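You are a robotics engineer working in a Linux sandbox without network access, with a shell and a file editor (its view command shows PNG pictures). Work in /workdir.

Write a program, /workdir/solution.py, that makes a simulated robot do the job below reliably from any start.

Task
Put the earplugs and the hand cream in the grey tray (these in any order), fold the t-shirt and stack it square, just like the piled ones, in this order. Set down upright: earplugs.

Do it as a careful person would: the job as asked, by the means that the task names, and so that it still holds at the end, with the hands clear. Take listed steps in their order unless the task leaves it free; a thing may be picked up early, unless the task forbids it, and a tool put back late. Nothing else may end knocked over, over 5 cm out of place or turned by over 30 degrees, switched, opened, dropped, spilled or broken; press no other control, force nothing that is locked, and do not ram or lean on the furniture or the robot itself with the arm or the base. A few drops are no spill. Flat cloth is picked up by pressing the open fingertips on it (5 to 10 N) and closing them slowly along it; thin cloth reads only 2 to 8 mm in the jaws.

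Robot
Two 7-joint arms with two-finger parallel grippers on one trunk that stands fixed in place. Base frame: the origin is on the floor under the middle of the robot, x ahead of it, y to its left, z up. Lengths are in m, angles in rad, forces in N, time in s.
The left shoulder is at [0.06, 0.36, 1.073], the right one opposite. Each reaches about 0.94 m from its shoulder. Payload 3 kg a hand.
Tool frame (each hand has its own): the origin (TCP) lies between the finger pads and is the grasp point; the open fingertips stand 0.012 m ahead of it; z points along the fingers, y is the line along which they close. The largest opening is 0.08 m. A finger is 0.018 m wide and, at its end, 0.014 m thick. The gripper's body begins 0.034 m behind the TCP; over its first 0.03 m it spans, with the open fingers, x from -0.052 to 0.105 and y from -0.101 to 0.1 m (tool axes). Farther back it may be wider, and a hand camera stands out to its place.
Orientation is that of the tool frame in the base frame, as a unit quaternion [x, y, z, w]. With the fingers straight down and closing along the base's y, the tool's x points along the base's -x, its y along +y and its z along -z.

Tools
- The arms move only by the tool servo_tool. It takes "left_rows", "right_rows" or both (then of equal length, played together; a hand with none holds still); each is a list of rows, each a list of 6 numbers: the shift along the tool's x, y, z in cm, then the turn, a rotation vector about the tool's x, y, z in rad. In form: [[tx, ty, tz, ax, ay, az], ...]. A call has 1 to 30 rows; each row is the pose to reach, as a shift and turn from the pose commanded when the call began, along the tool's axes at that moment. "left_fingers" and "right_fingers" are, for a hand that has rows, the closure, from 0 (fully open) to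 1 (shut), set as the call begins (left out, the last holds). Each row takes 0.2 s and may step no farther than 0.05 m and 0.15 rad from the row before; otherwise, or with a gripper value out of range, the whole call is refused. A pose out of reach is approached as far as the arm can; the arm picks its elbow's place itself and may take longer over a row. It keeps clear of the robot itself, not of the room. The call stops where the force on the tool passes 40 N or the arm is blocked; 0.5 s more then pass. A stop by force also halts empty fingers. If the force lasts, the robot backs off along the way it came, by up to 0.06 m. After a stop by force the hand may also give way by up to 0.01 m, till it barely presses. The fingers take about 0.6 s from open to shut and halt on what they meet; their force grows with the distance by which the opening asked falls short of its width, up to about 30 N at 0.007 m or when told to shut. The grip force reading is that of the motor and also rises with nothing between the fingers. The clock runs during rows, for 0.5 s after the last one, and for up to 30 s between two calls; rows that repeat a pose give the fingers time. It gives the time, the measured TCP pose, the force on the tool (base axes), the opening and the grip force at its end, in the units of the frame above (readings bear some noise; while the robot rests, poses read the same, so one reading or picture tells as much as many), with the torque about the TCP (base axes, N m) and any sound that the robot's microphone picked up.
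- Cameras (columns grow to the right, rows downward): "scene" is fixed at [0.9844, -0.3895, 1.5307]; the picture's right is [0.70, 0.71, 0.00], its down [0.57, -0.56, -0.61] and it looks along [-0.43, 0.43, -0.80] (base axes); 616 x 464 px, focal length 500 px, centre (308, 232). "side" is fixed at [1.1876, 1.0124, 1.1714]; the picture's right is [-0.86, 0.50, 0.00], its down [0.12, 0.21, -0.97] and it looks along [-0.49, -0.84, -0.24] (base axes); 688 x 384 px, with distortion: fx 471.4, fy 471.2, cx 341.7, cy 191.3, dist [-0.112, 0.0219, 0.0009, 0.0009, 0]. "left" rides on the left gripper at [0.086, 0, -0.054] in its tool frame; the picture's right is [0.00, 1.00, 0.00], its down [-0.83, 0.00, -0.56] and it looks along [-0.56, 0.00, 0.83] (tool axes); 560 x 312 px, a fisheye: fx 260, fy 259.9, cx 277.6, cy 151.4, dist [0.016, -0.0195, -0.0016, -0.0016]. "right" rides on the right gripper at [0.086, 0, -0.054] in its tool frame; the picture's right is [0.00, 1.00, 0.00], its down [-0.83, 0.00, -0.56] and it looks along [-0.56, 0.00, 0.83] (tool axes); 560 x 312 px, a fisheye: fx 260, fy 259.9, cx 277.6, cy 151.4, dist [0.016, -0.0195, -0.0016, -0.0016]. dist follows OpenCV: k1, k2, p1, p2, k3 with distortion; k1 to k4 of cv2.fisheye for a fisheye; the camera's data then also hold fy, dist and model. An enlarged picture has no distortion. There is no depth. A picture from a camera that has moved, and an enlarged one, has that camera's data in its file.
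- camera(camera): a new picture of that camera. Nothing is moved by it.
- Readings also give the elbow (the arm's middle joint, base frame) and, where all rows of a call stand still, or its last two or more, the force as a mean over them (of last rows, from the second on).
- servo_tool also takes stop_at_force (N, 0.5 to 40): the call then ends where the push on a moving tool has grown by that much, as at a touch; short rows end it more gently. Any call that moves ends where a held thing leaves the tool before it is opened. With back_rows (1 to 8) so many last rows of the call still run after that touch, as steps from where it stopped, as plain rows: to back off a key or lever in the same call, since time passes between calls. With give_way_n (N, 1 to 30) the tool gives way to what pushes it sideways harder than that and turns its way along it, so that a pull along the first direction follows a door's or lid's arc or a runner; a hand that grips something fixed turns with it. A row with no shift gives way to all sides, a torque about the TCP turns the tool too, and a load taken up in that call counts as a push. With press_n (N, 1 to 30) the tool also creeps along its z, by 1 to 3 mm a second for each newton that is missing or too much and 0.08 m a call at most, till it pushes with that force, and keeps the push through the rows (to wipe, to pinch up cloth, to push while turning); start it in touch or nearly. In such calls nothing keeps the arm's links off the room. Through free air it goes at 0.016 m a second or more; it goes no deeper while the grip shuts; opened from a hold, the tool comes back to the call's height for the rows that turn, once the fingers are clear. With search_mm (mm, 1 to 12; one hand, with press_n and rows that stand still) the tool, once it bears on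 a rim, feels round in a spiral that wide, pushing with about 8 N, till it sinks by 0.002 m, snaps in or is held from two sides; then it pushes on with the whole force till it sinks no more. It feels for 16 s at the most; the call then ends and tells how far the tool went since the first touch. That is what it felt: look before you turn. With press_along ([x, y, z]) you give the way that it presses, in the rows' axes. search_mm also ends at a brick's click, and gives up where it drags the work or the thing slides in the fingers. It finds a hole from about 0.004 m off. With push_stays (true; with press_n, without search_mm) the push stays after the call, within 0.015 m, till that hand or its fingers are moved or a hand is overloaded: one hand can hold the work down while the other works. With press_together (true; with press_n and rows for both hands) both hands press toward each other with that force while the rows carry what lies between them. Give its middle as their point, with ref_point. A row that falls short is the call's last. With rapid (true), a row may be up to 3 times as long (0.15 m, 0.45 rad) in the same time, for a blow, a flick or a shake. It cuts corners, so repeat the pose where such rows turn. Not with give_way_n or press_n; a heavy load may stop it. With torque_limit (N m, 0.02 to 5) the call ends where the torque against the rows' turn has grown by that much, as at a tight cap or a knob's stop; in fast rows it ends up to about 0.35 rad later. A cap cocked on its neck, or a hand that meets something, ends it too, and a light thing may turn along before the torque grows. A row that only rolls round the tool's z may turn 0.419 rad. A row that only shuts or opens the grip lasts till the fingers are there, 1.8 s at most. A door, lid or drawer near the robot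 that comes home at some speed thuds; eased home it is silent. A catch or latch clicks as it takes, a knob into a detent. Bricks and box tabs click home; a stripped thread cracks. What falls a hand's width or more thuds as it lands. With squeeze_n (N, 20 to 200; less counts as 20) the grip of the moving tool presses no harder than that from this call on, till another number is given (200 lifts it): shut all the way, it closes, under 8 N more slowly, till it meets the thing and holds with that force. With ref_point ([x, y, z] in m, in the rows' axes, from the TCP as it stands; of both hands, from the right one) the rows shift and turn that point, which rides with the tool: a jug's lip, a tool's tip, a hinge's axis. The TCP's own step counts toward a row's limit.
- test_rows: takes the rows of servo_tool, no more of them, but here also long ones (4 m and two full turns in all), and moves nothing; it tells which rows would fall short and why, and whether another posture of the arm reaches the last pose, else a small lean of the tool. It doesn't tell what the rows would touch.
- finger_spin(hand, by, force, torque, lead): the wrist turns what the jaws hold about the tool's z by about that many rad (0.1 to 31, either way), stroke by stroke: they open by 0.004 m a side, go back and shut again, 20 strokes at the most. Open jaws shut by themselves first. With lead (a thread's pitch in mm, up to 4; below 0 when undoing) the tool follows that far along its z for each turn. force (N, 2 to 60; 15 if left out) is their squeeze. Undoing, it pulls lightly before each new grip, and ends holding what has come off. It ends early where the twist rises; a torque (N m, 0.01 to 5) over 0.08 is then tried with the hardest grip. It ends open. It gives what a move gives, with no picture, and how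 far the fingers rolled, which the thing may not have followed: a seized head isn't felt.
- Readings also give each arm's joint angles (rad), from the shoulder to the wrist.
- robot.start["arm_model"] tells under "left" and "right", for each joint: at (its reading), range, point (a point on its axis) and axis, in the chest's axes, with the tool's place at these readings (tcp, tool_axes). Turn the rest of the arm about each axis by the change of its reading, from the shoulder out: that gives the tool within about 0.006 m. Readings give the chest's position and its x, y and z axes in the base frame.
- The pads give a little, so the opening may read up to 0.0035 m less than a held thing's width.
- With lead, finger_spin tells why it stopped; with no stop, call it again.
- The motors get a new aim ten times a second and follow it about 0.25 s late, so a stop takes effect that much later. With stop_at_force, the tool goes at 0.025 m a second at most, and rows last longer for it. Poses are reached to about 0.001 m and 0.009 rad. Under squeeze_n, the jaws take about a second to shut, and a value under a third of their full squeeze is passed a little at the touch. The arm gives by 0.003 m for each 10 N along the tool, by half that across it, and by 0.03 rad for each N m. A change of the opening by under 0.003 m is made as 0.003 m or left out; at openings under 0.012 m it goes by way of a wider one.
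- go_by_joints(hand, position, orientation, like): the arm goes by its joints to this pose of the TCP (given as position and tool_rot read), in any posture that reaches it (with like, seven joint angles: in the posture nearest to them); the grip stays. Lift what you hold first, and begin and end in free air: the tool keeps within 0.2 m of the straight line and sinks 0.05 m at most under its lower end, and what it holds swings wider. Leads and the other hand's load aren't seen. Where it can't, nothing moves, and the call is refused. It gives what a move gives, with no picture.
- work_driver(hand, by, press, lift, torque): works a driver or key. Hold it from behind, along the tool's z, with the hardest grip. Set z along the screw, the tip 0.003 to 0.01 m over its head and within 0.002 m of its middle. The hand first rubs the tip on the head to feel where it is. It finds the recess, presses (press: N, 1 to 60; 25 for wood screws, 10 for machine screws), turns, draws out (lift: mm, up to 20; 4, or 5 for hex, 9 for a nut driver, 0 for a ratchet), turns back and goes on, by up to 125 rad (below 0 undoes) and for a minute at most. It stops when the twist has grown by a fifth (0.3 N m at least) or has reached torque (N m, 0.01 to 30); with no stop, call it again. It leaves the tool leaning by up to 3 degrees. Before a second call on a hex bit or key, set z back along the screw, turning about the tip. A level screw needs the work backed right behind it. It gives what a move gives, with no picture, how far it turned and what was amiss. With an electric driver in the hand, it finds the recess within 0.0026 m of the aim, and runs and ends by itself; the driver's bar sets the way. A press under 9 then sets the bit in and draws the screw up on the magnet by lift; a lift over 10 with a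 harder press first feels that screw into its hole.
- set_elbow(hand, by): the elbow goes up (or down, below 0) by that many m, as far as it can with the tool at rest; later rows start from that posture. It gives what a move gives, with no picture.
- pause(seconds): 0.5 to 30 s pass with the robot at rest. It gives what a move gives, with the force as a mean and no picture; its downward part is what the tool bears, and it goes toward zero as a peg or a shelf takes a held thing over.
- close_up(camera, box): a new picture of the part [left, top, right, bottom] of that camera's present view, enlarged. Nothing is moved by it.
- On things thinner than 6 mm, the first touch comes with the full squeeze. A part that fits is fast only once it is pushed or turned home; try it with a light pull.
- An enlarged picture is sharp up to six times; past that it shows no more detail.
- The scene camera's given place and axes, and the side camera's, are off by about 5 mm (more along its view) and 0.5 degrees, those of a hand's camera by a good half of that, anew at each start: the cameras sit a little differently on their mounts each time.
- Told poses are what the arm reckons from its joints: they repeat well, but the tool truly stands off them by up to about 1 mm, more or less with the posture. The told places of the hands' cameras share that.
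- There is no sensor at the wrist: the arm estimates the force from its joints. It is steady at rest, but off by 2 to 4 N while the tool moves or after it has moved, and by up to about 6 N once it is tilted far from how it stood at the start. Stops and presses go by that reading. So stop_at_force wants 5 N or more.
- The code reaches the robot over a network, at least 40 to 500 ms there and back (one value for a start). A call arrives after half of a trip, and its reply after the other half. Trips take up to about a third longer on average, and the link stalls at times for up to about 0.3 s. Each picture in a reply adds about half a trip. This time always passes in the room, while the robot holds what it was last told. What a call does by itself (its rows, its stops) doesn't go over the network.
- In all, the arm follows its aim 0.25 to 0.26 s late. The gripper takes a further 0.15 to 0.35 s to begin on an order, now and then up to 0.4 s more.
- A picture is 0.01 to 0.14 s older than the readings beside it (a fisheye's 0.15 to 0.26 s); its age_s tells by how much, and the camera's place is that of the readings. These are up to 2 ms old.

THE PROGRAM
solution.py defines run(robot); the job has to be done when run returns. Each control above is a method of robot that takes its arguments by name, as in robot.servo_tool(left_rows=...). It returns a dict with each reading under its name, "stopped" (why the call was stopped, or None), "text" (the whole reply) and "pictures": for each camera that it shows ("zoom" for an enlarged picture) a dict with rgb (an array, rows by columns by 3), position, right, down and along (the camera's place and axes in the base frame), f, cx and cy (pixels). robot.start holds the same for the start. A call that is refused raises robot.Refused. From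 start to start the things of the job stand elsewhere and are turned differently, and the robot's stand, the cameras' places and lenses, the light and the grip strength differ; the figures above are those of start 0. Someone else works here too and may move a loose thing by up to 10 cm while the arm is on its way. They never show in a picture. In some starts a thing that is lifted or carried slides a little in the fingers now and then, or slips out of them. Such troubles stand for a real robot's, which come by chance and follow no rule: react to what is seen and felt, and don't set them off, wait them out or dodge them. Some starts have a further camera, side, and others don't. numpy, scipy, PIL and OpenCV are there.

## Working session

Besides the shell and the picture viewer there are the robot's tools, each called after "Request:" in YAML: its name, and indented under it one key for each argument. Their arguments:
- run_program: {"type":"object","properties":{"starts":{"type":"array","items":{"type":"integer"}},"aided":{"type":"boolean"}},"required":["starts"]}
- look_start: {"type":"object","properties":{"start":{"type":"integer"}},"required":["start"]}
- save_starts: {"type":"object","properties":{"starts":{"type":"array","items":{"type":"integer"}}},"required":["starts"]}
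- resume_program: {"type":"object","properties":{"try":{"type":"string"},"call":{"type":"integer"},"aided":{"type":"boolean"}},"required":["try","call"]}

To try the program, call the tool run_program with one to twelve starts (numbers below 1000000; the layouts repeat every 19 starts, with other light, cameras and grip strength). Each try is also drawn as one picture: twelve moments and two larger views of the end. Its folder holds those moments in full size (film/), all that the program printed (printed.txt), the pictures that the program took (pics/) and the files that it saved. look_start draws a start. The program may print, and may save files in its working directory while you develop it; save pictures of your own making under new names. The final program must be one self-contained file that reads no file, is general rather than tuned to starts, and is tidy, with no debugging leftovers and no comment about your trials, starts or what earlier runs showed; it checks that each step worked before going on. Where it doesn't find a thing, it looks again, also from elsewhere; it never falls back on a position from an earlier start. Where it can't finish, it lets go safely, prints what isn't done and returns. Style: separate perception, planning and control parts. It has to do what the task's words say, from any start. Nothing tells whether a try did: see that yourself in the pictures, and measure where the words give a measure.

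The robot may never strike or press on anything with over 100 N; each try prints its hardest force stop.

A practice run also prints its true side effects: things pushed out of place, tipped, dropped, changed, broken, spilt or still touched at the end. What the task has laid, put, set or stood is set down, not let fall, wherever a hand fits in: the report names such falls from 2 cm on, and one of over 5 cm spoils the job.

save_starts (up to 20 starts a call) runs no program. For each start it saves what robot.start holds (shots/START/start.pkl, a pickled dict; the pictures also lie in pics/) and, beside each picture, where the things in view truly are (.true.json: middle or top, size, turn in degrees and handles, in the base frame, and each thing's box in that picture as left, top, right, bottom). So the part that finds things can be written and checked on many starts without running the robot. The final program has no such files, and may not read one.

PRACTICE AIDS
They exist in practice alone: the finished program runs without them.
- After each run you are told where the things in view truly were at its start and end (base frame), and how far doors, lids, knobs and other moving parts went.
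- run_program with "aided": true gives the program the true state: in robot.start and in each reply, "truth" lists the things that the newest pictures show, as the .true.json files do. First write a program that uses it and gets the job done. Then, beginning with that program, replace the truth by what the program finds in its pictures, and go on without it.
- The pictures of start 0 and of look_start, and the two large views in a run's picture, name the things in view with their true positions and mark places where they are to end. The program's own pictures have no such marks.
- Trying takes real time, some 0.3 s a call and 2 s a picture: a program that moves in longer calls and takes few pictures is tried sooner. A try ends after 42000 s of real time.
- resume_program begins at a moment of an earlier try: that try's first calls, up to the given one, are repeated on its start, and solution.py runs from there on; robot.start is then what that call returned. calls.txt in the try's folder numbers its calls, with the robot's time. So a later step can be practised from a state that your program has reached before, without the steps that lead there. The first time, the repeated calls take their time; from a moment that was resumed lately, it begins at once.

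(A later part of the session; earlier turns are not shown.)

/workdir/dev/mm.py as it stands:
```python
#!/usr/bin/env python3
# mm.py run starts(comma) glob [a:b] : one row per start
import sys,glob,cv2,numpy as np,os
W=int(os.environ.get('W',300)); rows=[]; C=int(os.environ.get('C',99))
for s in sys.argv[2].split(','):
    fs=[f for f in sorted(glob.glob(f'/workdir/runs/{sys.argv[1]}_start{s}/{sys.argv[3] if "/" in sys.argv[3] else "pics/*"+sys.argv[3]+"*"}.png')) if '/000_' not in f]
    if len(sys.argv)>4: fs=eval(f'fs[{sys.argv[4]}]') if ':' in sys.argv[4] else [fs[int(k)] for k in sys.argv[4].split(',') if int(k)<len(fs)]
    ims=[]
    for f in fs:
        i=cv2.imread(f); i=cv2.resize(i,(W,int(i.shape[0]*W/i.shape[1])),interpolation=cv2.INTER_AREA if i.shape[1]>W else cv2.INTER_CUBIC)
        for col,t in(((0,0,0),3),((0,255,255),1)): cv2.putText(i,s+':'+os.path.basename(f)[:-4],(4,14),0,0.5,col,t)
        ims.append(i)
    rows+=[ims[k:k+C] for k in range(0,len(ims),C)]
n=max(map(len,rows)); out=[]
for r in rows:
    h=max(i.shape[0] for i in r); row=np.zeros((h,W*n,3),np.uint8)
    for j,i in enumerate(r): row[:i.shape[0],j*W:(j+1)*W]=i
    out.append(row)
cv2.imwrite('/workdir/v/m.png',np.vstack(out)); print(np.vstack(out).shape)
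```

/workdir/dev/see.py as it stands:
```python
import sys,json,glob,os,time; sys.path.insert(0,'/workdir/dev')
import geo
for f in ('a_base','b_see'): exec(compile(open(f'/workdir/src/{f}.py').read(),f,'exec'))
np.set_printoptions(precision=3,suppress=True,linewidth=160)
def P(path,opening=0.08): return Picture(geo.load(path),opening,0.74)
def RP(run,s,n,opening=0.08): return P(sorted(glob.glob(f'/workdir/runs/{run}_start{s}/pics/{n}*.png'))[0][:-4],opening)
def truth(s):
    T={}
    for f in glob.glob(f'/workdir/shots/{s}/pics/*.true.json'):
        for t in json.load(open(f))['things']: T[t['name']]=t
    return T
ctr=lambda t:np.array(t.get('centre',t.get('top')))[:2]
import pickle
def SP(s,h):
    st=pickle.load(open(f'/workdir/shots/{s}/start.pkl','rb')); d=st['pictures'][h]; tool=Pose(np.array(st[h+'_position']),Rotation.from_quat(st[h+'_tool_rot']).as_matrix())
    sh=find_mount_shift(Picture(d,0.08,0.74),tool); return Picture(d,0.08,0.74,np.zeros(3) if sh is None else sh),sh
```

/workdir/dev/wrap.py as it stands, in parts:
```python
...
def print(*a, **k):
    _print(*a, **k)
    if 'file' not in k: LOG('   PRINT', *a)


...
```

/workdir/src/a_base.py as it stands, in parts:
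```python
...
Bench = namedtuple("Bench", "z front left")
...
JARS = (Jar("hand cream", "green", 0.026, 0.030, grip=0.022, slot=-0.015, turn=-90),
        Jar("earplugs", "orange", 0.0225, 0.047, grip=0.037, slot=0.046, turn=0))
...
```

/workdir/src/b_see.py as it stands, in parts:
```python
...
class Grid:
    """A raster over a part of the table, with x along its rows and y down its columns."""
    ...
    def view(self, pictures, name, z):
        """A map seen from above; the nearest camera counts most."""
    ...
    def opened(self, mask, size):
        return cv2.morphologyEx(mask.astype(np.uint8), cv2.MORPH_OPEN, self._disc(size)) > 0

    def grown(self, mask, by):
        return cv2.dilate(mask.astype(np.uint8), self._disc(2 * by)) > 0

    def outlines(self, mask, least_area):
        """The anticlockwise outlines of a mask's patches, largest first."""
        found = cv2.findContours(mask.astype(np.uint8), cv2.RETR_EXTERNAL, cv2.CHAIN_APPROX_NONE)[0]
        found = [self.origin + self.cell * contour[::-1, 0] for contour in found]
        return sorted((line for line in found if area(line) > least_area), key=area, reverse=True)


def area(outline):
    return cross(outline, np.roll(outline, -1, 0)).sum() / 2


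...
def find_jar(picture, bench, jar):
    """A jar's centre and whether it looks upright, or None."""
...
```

```bash
cd /workdir && cut -c1-200 runs/030_start3/log.txt | grep -v "^      T" | head -70
```

```text
[1] survey<dev<<module> 5 t=2.3 w=67270 | l 0.600,0.250,1.140 F-1,-0,0 o80.0 g0 | r 0.600,-0.549,1.140 F2,0,-0 o80.0 g0
[2] survey<dev<<module> left t=None w=67271
[3] survey<dev<<module> right t=None w=67272
[4] search<survey<dev 2 t=3.5 w=67272 | l 0.530,0.251,1.159 F-0,-0,-1 o80.0 g0
[5] search<survey<dev left t=None w=67273
[6] survey<dev<<module> left t=None w=67273
[7] survey<dev<<module> 9 t=6.0 w=67275 | l 0.571,0.465,0.841 F-1,-1,1 o19.8 g0
[8] survey<dev<<module> 2 t=9.6 w=67277 | l 0.572,0.465,0.765 F-0,0,0 o19.8 g0
[9] touch_down<survey<dev 3 t=10.8 w=67277 | l 0.573,0.465,0.760 F1,-0,0 o19.8 g0
[10] touch_down<survey<dev 3 t=11.9 w=67278 | l 0.572,0.465,0.757 F-1,-1,1 o19.8 g0
[11] touch_down<survey<dev 3 t=13.1 w=67279 | l 0.572,0.465,0.752 F1,-1,2 o19.8 g0
[12] touch_down<survey<dev 3 t=14.2 w=67279 | l 0.572,0.465,0.752 F-0,-1,5 o19.8 g0
[13] rise<survey<dev 3 t=15.4 w=67280 | l 0.572,0.465,0.871 F0,-1,-0 o19.8 g0
[14] search<survey<dev 2 t=17.1 w=67281 | r 0.619,-0.581,1.201 F0,-1,-0 o80.0 g0
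[15] search<survey<dev right t=None w=67282
STATE survey 15 {'bench': Bench(z=(0.7404), front=(0.5380000000000001), left=(0.4960000000000007)), 'mount_shift': {'left': np.array([-0.00137407, -0.00168357,  0.00079787]), 'right': np.array([-0.001
[16] search<see_jars<fill_tray 9 t=19.6 w=67283 | l 0.560,0.170,1.121 F0,2,-1 o80.0 g0
[17] search<see_jars<fill_tray left t=None w=67284
[18] pick_jar<fill_tray<dev 10 t=22.4 w=67285 | l 0.707,0.007,0.882 F-1,0,1 o80.0 g0
[19] pick_jar<fill_tray<dev left t=None w=67286
[20] pick_jar<fill_tray<dev 2 t=23.4 w=67287 | l 0.711,0.010,0.818 F-1,-1,1 o80.0 g0
[21] pick_jar<fill_tray<dev left t=None w=67287
[22] pick_jar<fill_tray<dev 1 t=24.3 w=67288 | l 0.712,0.010,0.798 F-0,0,0 o80.0 g0
[23] pick_jar<fill_tray<dev 4 t=26.3 w=67289 | l 0.710,0.009,0.762 F-0,-1,-1 o80.0 g0
[24] set_fingers<pick_jar<fill_tray 1 t=28.6 w=67290 | l 0.710,0.009,0.762 F-0,-1,-1 o51.8 g21
[25] set_in_tray<fill_tray<dev 8 t=30.8 w=67292 | l 0.780,0.190,0.803 F-0,-1,-0 o51.8 g21
[26] set_in_tray<fill_tray<dev left t=None w=67293
[27] set_in_tray<fill_tray<dev 2 t=31.8 w=67294 | l 0.786,0.198,0.796 F-0,-0,1 o51.8 g21
[28] set_down<set_in_tray<fill_tray 7 t=34.0 w=67296 | l 0.787,0.198,0.765 F-0,-0,-1 o51.8 g21 STOP stopped in row 7 (left hand): the force on the tool changed by as much as was asked; the c
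[29] set_fingers<release<set_in_tray 1 t=35.0 w=67297 | l 0.787,0.198,0.765 F-0,-0,-1 o64.0 g0
[30] release<set_in_tray<fill_tray 3 t=36.1 w=67297 | l 0.786,0.198,0.866 F-1,1,-2 o64.0 g0
[31] search<see_jars<fill_tray 15 t=39.7 w=67299 | l 0.560,0.170,1.120 F-0,-0,-2 o80.0 g0
[32] search<see_jars<fill_tray left t=None w=67300
[33] pick_jar<fill_tray<dev 7 t=41.9 w=67301 | l 0.599,-0.046,0.899 F0,1,-0 o80.0 g0
[34] pick_jar<fill_tray<dev left t=None w=67302
[35] pick_jar<fill_tray<dev 2 t=43.0 w=67302 | l 0.604,-0.046,0.832 F1,-1,0 o80.0 g0
[36] pick_jar<fill_tray<dev left t=None w=67303
[37] pick_jar<fill_tray<dev 1 t=43.8 w=67303 | l 0.602,-0.047,0.813 F0,1,1 o80.0 g0
[38] pick_jar<fill_tray<dev 4 t=45.8 w=67304 | l 0.602,-0.046,0.777 F-0,1,1 o80.0 g0
[39] set_fingers<pick_jar<fill_tray 1 t=48.3 w=67306 | l 0.602,-0.046,0.777 F-0,1,1 o44.8 g21
[40] set_in_tray<fill_tray<dev 11 t=50.4 w=67308 | l 0.661,0.010,0.819 F-0,-0,-0 o3.5 g0 STOP stopped in row 5 (left hand): the held thing left the tool; the commanded pose is now the 
   PRINT Trying the earplugs again: a move was stopped: stopped in row 5 (left hand): the held thing left the tool; the commanded pose is now the measured one
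[41] set_fingers<let_go<fill_tray 1 t=51.7 w=67308 | l 0.661,0.010,0.819 F0,-0,-1 o79.4 g0 | r 0.620,-0.581,1.201 F1,-1,-0 o80.0 g0
[42] rise<let_go<fill_tray 3 t=53.0 w=67309 | l 0.661,0.010,0.919 F1,0,-2 o79.4 g0
[43] search<see_jars<fill_tray 6 t=54.8 w=67310 | l 0.560,0.170,1.120 F-0,1,-0 o79.4 g0
[44] search<see_jars<fill_tray left t=None w=67311
[45] pick_jar<fill_tray<dev 6 t=56.8 w=67312 | l 0.618,0.021,0.898 F-1,1,-0 o79.4 g0
[46] pick_jar<fill_tray<dev left t=None w=67313
[47] pick_jar<fill_tray<dev 2 t=57.8 w=67313 | l 0.620,0.013,0.833 F0,1,0 o79.4 g0
[48] pick_jar<fill_tray<dev left t=None w=67314
[49] pick_jar<fill_tray<dev 1 t=58.7 w=67314 | l 0.615,0.018,0.812 F2,0,-0 o79.4 g0
[50] pick_jar<fill_tray<dev 4 t=60.6 w=67316 | l 0.614,0.017,0.777 F0,0,1 o79.4 g0
[51] set_fingers<pick_jar<fill_tray 1 t=62.6 w=67317 | l 0.615,0.017,0.777 F0,1,-0 o46.4 g23
[52] set_in_tray<fill_tray<dev 10 t=65.1 w=67320 | l 0.830,0.168,0.819 F-0,-0,0 o46.4 g22
[53] set_in_tray<fill_tray<dev left t=None w=67320
[54] rise<set_in_tray<fill_tray 5 t=66.8 w=67322 | l 0.831,0.168,1.020 F0,0,-2 o46.4 g22
[55] set_in_tray<fill_tray<dev left t=None w=67322
[56] set_in_tray<fill_tray<dev 6 t=68.7 w=67324 | l 0.836,0.166,0.809 F1,0,1 o46.4 g22
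[57] set_down<set_in_tray<fill_tray 7 t=70.9 w=67326 | l 0.836,0.166,0.781 F-1,-1,2 o46.7 g22 STOP stopped in row 7 (left hand): the force on the tool changed by as much as was asked; the c
[58] set_fingers<release<set_in_tray 1 t=72.1 w=67327 | l 0.836,0.166,0.781 F-1,-1,2 o58.6 g0
[59] release<set_in_tray<fill_tray 3 t=73.2 w=67328 | l 0.836,0.166,0.880 F-1,1,-2 o58.6 g0
[60] search<see_jars<fill_tray 8 t=75.5 w=67329 | l 0.560,0.169,1.122 F-1,-0,0 o79.7 g0
[61] search<see_jars<fill_tray left t=None w=67330
Traceback (most recent call last):
  File "solution.py", line 1166, in run
    dev(robot)
    ~~~^^^^^^^
  File "solution.py", line 1174, in dev
    job.fill_tray(); keep(job, 'filled')
    ~~~~~~~~~~~~~^^
```

View /workdir/runs/030_start3/film.png

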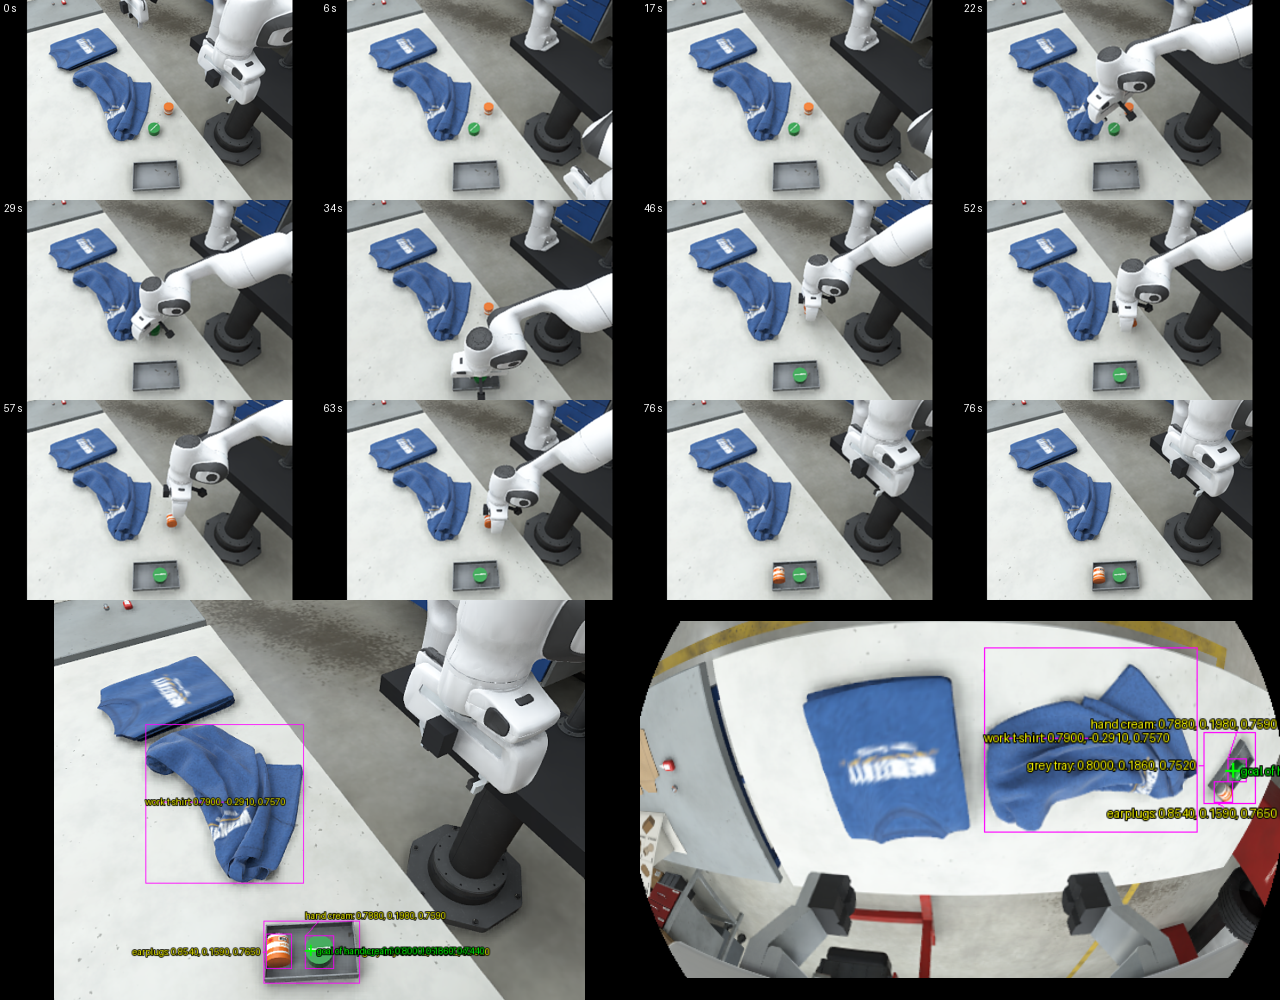

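```bash
cd /workdir && cut -c1-190 runs/030_start8/log.txt | grep -v "^      T" | sed -n 48,62p; echo; cut -c1-190 runs/030_start9/log.txt | sed -n '/^\[31\]/,/^\[40\]/p'; ls runs/030_start9/pics | head -30; W=420 C=3 python3 dev/mm.py 030 9 left 3:12
```

```text
[47] set_fingers<release<set_in_tray 1 t=64.1 w=67319 | l 0.805,0.242,0.781 F1,-3,-1 o56.3 g0
[48] release<set_in_tray<fill_tray 3 t=65.3 w=67319 | l 0.804,0.242,0.881 F1,-2,1 o56.3 g0
[49] search<see_jars<fill_tray 8 t=67.5 w=67320 | l 0.560,0.170,1.120 F1,-2,2 o80.1 g0
[50] search<see_jars<fill_tray left t=None w=67321
STATE filled 50 {'bench': Bench(z=(0.7403), front=(0.5360000000000001), left=(0.5480000000000007)), 'mount_shift': {'left': np.array([-0.00572979,  0.00200043, -0.00044304]), 'right': np.arr
[51] search<see_tray<slide_tray 2 t=68.9 w=67322 | l 0.581,0.213,1.101 F3,-1,1 o80.1 g0
[52] search<see_tray<slide_tray left t=None w=67323
[53] slide_tray<clear_tray_away<dev 9 t=71.7 w=67324 | l 0.703,0.299,0.787 F1,-3,0 o29.7 g0
[54] slide_tray<clear_tray_away<dev 3 t=72.9 w=67325 | l 0.703,0.299,0.786 F1,-3,-1 o29.7 g0 STOP stopped in row 2 (left hand): the force on the tool changed by as much as was asked; the c
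[55] set_fingers<release<slide_tray 1 t=74.1 w=67326 | l 0.703,0.299,0.786 F2,-3,-1 o24.5 g0
[56] release<slide_tray<clear_tray_away 3 t=75.4 w=67327 | l 0.703,0.298,0.885 F1,-2,0 o24.5 g0
[57] search<see_tray<slide_tray 6 t=77.4 w=67328 | l 0.580,0.216,1.101 F1,-4,0 o80.1 g0
[58] search<see_tray<slide_tray left t=None w=67329
[59] slide_tray<clear_tray_away<dev 9 t=80.0 w=67330 | l 0.705,0.299,0.786 F1,-2,2 o31.1 g0
[60] slide_tray<clear_tray_away<dev 3 t=81.1 w=67331 | l 0.705,0.300,0.786 F1,-2,2 o31.1 g0 STOP stopped in row 2 (left hand): the force on the tool changed by as much as was asked; the c

[31] release<set_in_tray<fill_tray 3 t=42.6 w=67302 | l 0.797,0.232,0.865 F1,-0,-2 o63.9 g0
[32] search<see_jars<fill_tray 15 t=46.4 w=67304 | l 0.560,0.169,1.120 F2,-1,-2 o79.9 g0
[33] search<see_jars<fill_tray left t=None w=67305
      T earplugs 0.639,-0.041,0.763 None
      T hand cream 0.795,0.229,0.759 None
      T hem 0.758,-0.438,0.742 0.780,-0.432,0.741 cuff 0.596,-0.231,0.741 0.687,-0.324,0.746 neck 0.854,-0.038,0.746 top 0.814
[34] pick_jar<fill_tray<dev 7 t=49.0 w=67306 | l 0.635,-0.042,0.899 F1,0,-1 o79.9 g0
[35] pick_jar<fill_tray<dev left t=None w=67307
      T earplugs 0.639,-0.041,0.763 None
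      T hand cream 0.795,0.229,0.759 None
      T hem 0.758,-0.438,0.742 0.780,-0.432,0.741 cuff 0.596,-0.231,0.741 0.687,-0.324,0.746 neck 0.854,-0.038,0.746 top 0.814
      T grey tray 0.810,0.223,0.752 None
   PRINT Trying the earplugs again: it is no longer where it was
[36] set_fingers<let_go<fill_tray 1 t=50.2 w=67307 | l 0.635,-0.042,0.898 F0,-0,-1 o79.9 g0 | r 0.620,-0.580,1.200 F1,1,1 o79.9 g0
[37] rise<let_go<fill_tray 3 t=51.5 w=67308 | l 0.636,-0.042,0.997 F0,1,-1 o79.9 g0
[38] search<see_jars<fill_tray 6 t=53.5 w=67309 | l 0.560,0.171,1.120 F1,-1,-1 o79.9 g0
[39] search<see_jars<fill_tray left t=None w=67310
      T earplugs 0.639,-0.041,0.763 None
      T hand cream 0.795,0.229,0.759 None
      T hem 0.758,-0.438,0.742 0.780,-0.432,0.741 cuff 0.596,-0.231,0.741 0.687,-0.324,0.746 neck 0.854,-0.038,0.746 top 0.814
[40] pick_jar<fill_tray<dev 7 t=56.1 w=67312 | l 0.632,-0.043,0.896 F0,0,-1 o79.9 g0
000_left.json
000_left.png
000_right.json
000_right.png
000_scene.json
000_scene.png
000_side.json
000_side.png
002_left.json
002_left.png
003_right.json
003_right.png
005_left.json
005_left.png
006_left.json
006_left.png
016_right.json
016_right.png
019_left.json
019_left.png
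022_left.json
022_left.png
024_left.json
024_left.png
030_left.json
030_left.png
032_left.json
032_left.png
040_left.json
040_left.png
(702, 1260, 3)
```

View /workdir/v/m.png

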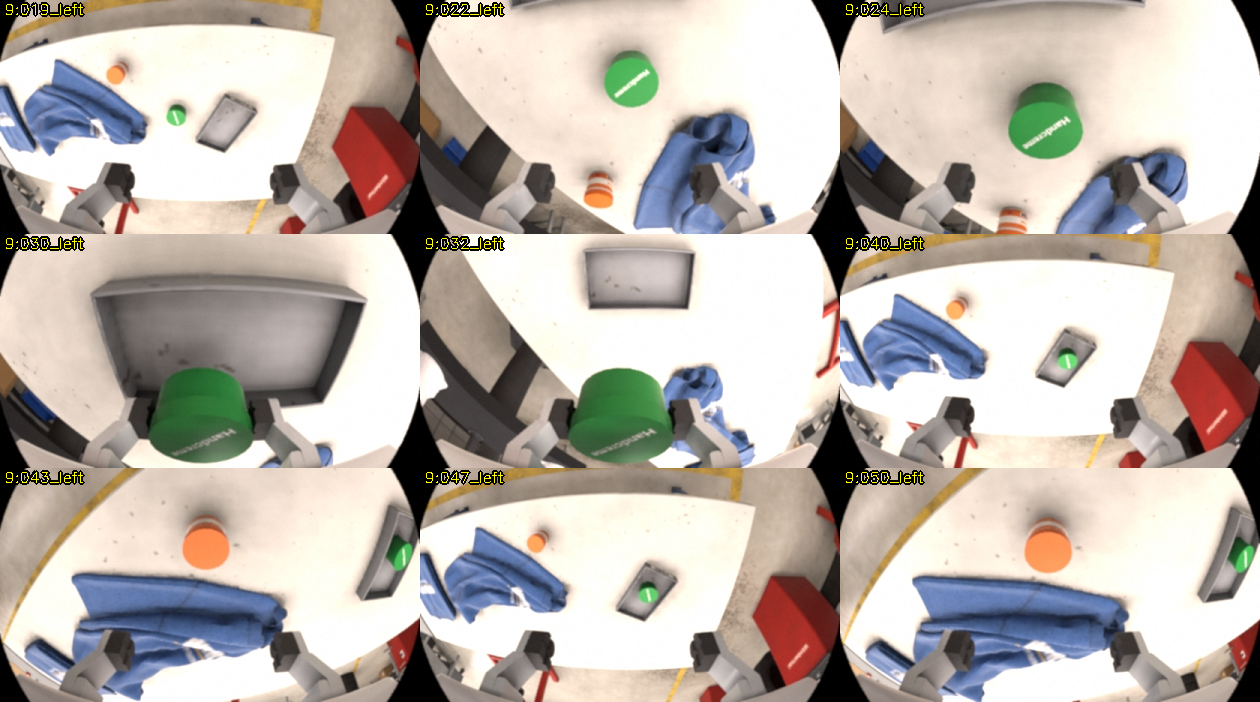

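```bash
cd /workdir && cut -c1-220 runs/030_start8/log.txt | grep -v "^      T" | sed -n 18,38p; cat > /tmp/t.py <<'EOF'
exec(open('/workdir/dev/see.py').read())
b=Bench(0.74,0.54,0.49)
p=RP('030',9,'043'); 
print(find_jar(p,b,JARS[1]))
wide = Grid((b.front - 0.02, 1.1), (-0.5, b.left + 0.02), 0.002)
v=wide.view([p],'orange',0.763)
cv2.imwrite('/workdir/v/o.png',np.hstack([np.clip(np.nan_to_num(v)*600+128,0,255),np.clip(np.nan_to_num(wide.view([p],'light',0.763))*200,0,255)]))
mask = wide.grown(wide.opened(v > 0.02, 0.006), 0.006)
print([(area(l),l.mean(0)) for l in wide.outlines(mask,0.0007)])
EOF
python3 /tmp/t.py
```

```text
[17] search<see_jars<fill_tray 9 t=22.6 w=67285 | l 0.561,0.170,1.119 F1,1,1 o79.8 g0
[18] search<see_jars<fill_tray left t=None w=67285
[19] pick_jar<fill_tray<dev 14 t=26.4 w=67287 | l 0.628,0.041,0.883 F0,-2,-0 o79.8 g0
[20] pick_jar<fill_tray<dev left t=None w=67288
[21] pick_jar<fill_tray<dev 2 t=27.6 w=67289 | l 0.635,0.041,0.817 F1,-3,0 o79.8 g0
[22] pick_jar<fill_tray<dev left t=None w=67289
[23] pick_jar<fill_tray<dev 1 t=28.8 w=67290 | l 0.634,0.042,0.797 F1,-1,-0 o79.8 g0
[24] pick_jar<fill_tray<dev 4 t=30.8 w=67291 | l 0.636,0.043,0.763 F-0,-3,1 o79.8 g0
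[25] set_fingers<pick_jar<fill_tray 1 t=32.7 w=67292 | l 0.635,0.042,0.763 F-0,-3,1 o51.1 g23
[26] set_in_tray<fill_tray<dev 9 t=35.1 w=67294 | l 0.739,0.246,0.822 F0,-2,-0 o51.1 g22
[27] set_in_tray<fill_tray<dev left t=None w=67295
[28] set_in_tray<fill_tray<dev 2 t=36.5 w=67296 | l 0.749,0.249,0.796 F-0,-2,0 o51.1 g23
[29] set_down<set_in_tray<fill_tray 7 t=38.7 w=67298 | l 0.750,0.249,0.767 F1,-1,1 o51.1 g23 STOP stopped in row 7 (left hand): the force on the tool changed by as much as was asked; the c
[30] set_fingers<release<set_in_tray 1 t=40.0 w=67299 | l 0.749,0.249,0.767 F0,-1,1 o63.3 g0
[31] release<set_in_tray<fill_tray 3 t=41.4 w=67300 | l 0.749,0.250,0.867 F1,-2,2 o63.3 g0
[32] search<see_jars<fill_tray 13 t=44.8 w=67302 | l 0.560,0.170,1.121 F-1,-2,0 o80.1 g0
[33] search<see_jars<fill_tray left t=None w=67302
[34] pick_jar<fill_tray<dev 7 t=47.2 w=67304 | l 0.723,0.066,0.896 F1,-2,1 o80.1 g0
[35] pick_jar<fill_tray<dev left t=None w=67304
[36] pick_jar<fill_tray<dev 2 t=48.4 w=67305 | l 0.728,0.067,0.833 F-1,-2,2 o80.1 g0
[37] pick_jar<fill_tray<dev left t=None w=67305
(array([ 0.539, -0.057]), np.False_)
[(np.float64(0.0045459999999999945), array([ 0.533, -0.192])), (np.float64(0.0031339999999999892), array([ 0.644, -0.049]))][ WARN:0@0.771] global loadsave.cpp:1063 imwrite_ Unsupported depth image for selected encoder is fallbacked to CV_8U.
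```

View /workdir/v/o.png

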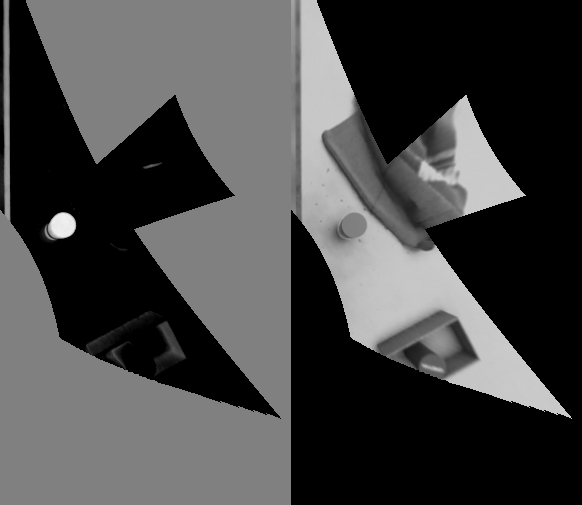

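```bash
cd /workdir && cut -c1-150 runs/030_start8/log.txt | grep -v "T hem\|T grey\|T earp" | sed -n '/^\[31\]/,/^\[54\]/p' | cut -c1-130; for s in 0 4 13; do grep -c . runs/030_start$s/log.txt; grep "rise<set_in_tray\|PRINT" runs/030_start$s/log.txt | cut -c1-100; done; W=420 C=3 python3 dev/mm.py 030 8 left 6:15
```

```text
[31] release<set_in_tray<fill_tray 3 t=41.4 w=67300 | l 0.749,0.250,0.867 F1,-2,2 o63.3 g0
[32] search<see_jars<fill_tray 13 t=44.8 w=67302 | l 0.560,0.170,1.121 F-1,-2,0 o80.1 g0
[33] search<see_jars<fill_tray left t=None w=67302
      T hand cream 0.749,0.248,0.759 None
[34] pick_jar<fill_tray<dev 7 t=47.2 w=67304 | l 0.723,0.066,0.896 F1,-2,1 o80.1 g0
[35] pick_jar<fill_tray<dev left t=None w=67304
      T hand cream 0.749,0.248,0.759 None
[36] pick_jar<fill_tray<dev 2 t=48.4 w=67305 | l 0.728,0.067,0.833 F-1,-2,2 o80.1 g0
[37] pick_jar<fill_tray<dev left t=None w=67305
      T hand cream 0.749,0.248,0.759 None
[38] pick_jar<fill_tray<dev 1 t=49.6 w=67306 | l 0.728,0.065,0.812 F-0,-2,0 o80.1 g0
[39] pick_jar<fill_tray<dev 4 t=51.7 w=67307 | l 0.728,0.066,0.777 F-0,-1,0 o80.1 g0
[40] set_fingers<pick_jar<fill_tray 1 t=54.5 w=67309 | l 0.728,0.067,0.777 F0,-1,2 o44.4 g21
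[41] set_in_tray<fill_tray<dev 8 t=56.7 w=67311 | l 0.801,0.236,0.819 F2,-3,0 o44.4 g21
[42] set_in_tray<fill_tray<dev left t=None w=67312
      T hand cream 0.749,0.248,0.759 None
[43] rise<set_in_tray<fill_tray 5 t=58.5 w=67313 | l 0.801,0.237,1.018 F1,-1,-1 o44.4 g21
[44] set_in_tray<fill_tray<dev left t=None w=67314
      T hand cream 0.749,0.248,0.759 None
[45] set_in_tray<fill_tray<dev 6 t=60.6 w=67316 | l 0.804,0.242,0.811 F2,-3,2 o44.4 g21
[46] set_down<set_in_tray<fill_tray 7 t=62.9 w=67318 | l 0.805,0.242,0.781 F1,-3,-1 o44.4 g21 STOP stopped in row 7 (left hand): t
[47] set_fingers<release<set_in_tray 1 t=64.1 w=67319 | l 0.805,0.242,0.781 F1,-3,-1 o56.3 g0
[48] release<set_in_tray<fill_tray 3 t=65.3 w=67319 | l 0.804,0.242,0.881 F1,-2,1 o56.3 g0
[49] search<see_jars<fill_tray 8 t=67.5 w=67320 | l 0.560,0.170,1.120 F1,-2,2 o80.1 g0
[50] search<see_jars<fill_tray left t=None w=67321
      T hand cream 0.749,0.248,0.759 None
STATE filled 50 {'bench': Bench(z=(0.7403), front=(0.5360000000000001), left=(0.5480000000000007)), 'mount_shift': {'left': np.arr
[51] search<see_tray<slide_tray 2 t=68.9 w=67322 | l 0.581,0.213,1.101 F3,-1,1 o80.1 g0
[52] search<see_tray<slide_tray left t=None w=67323
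      T hand cream 0.749,0.248,0.759 None
[53] slide_tray<clear_tray_away<dev 9 t=71.7 w=67324 | l 0.703,0.299,0.787 F1,-3,0 o29.7 g0
[54] slide_tray<clear_tray_away<dev 3 t=72.9 w=67325 | l 0.703,0.299,0.786 F1,-3,-1 o29.7 g0 STOP stopped in row 2 (left hand): th
146
[40] rise<set_in_tray<fill_tray 5 t=53.7 w=67311 | l 0.745,0.245,1.019 F2,-1,-0 o44.4 g24
146
[40] rise<set_in_tray<fill_tray 5 t=60.8 w=67313 | l 0.720,0.345,1.018 F1,-0,0 o44.1 g20
150
[28] rise<set_in_tray<fill_tray 5 t=39.2 w=67298 | l 0.794,0.230,1.004 F0,1,-0 o51.9 g23
[45] rise<set_in_tray<fill_tray 5 t=67.0 w=67321 | l 0.854,0.249,1.019 F0,-0,1 o44.5 g22
(702, 1260, 3)
```

View /workdir/v/m.png

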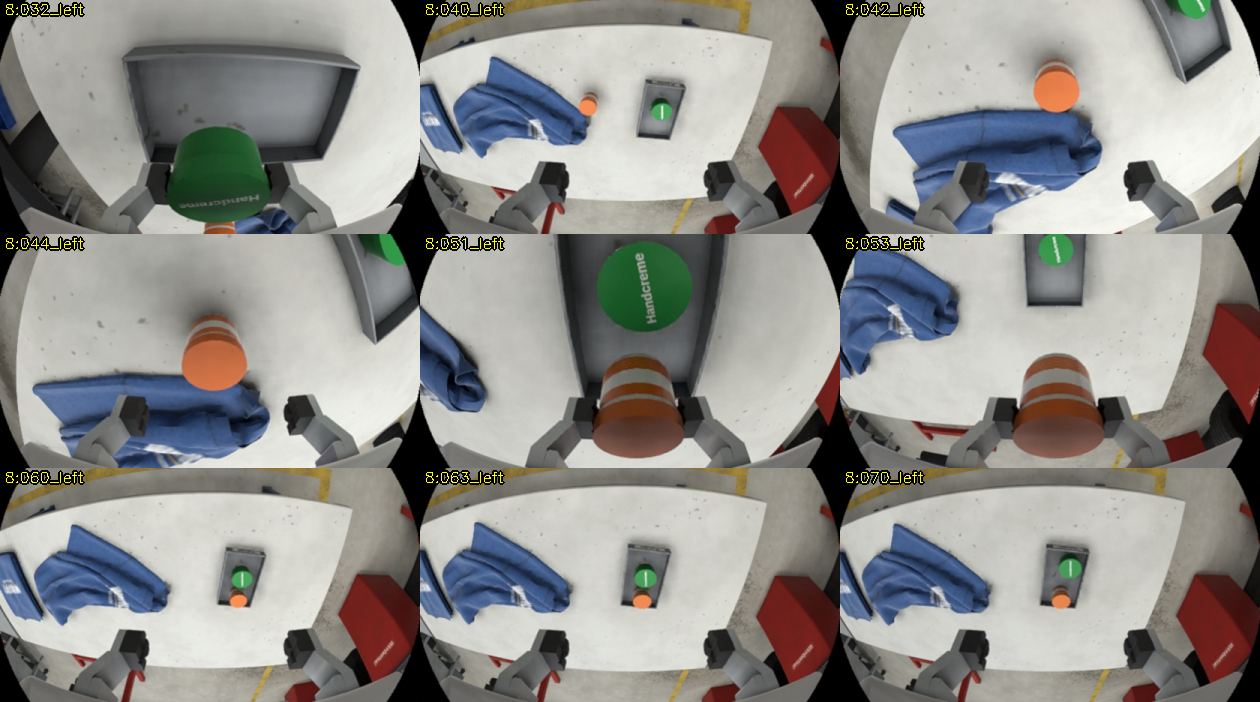

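```bash
cd /workdir && ls runs/030_start3/pics | grep png | tr '\n' ' '; W=560 C=3 python3 dev/mm.py 030 3 left 8:17
```

```text
000_left.png 000_right.png 000_scene.png 000_side.png 002_left.png 003_right.png 005_left.png 006_left.png 018_right.png 020_left.png 023_left.png 025_left.png 031_left.png 039_left.png 041_left.png 043_left.png 053_left.png 056_left.png 058_left.png 064_left.png 066_left.png 074_left.png (936, 1680, 3)
```

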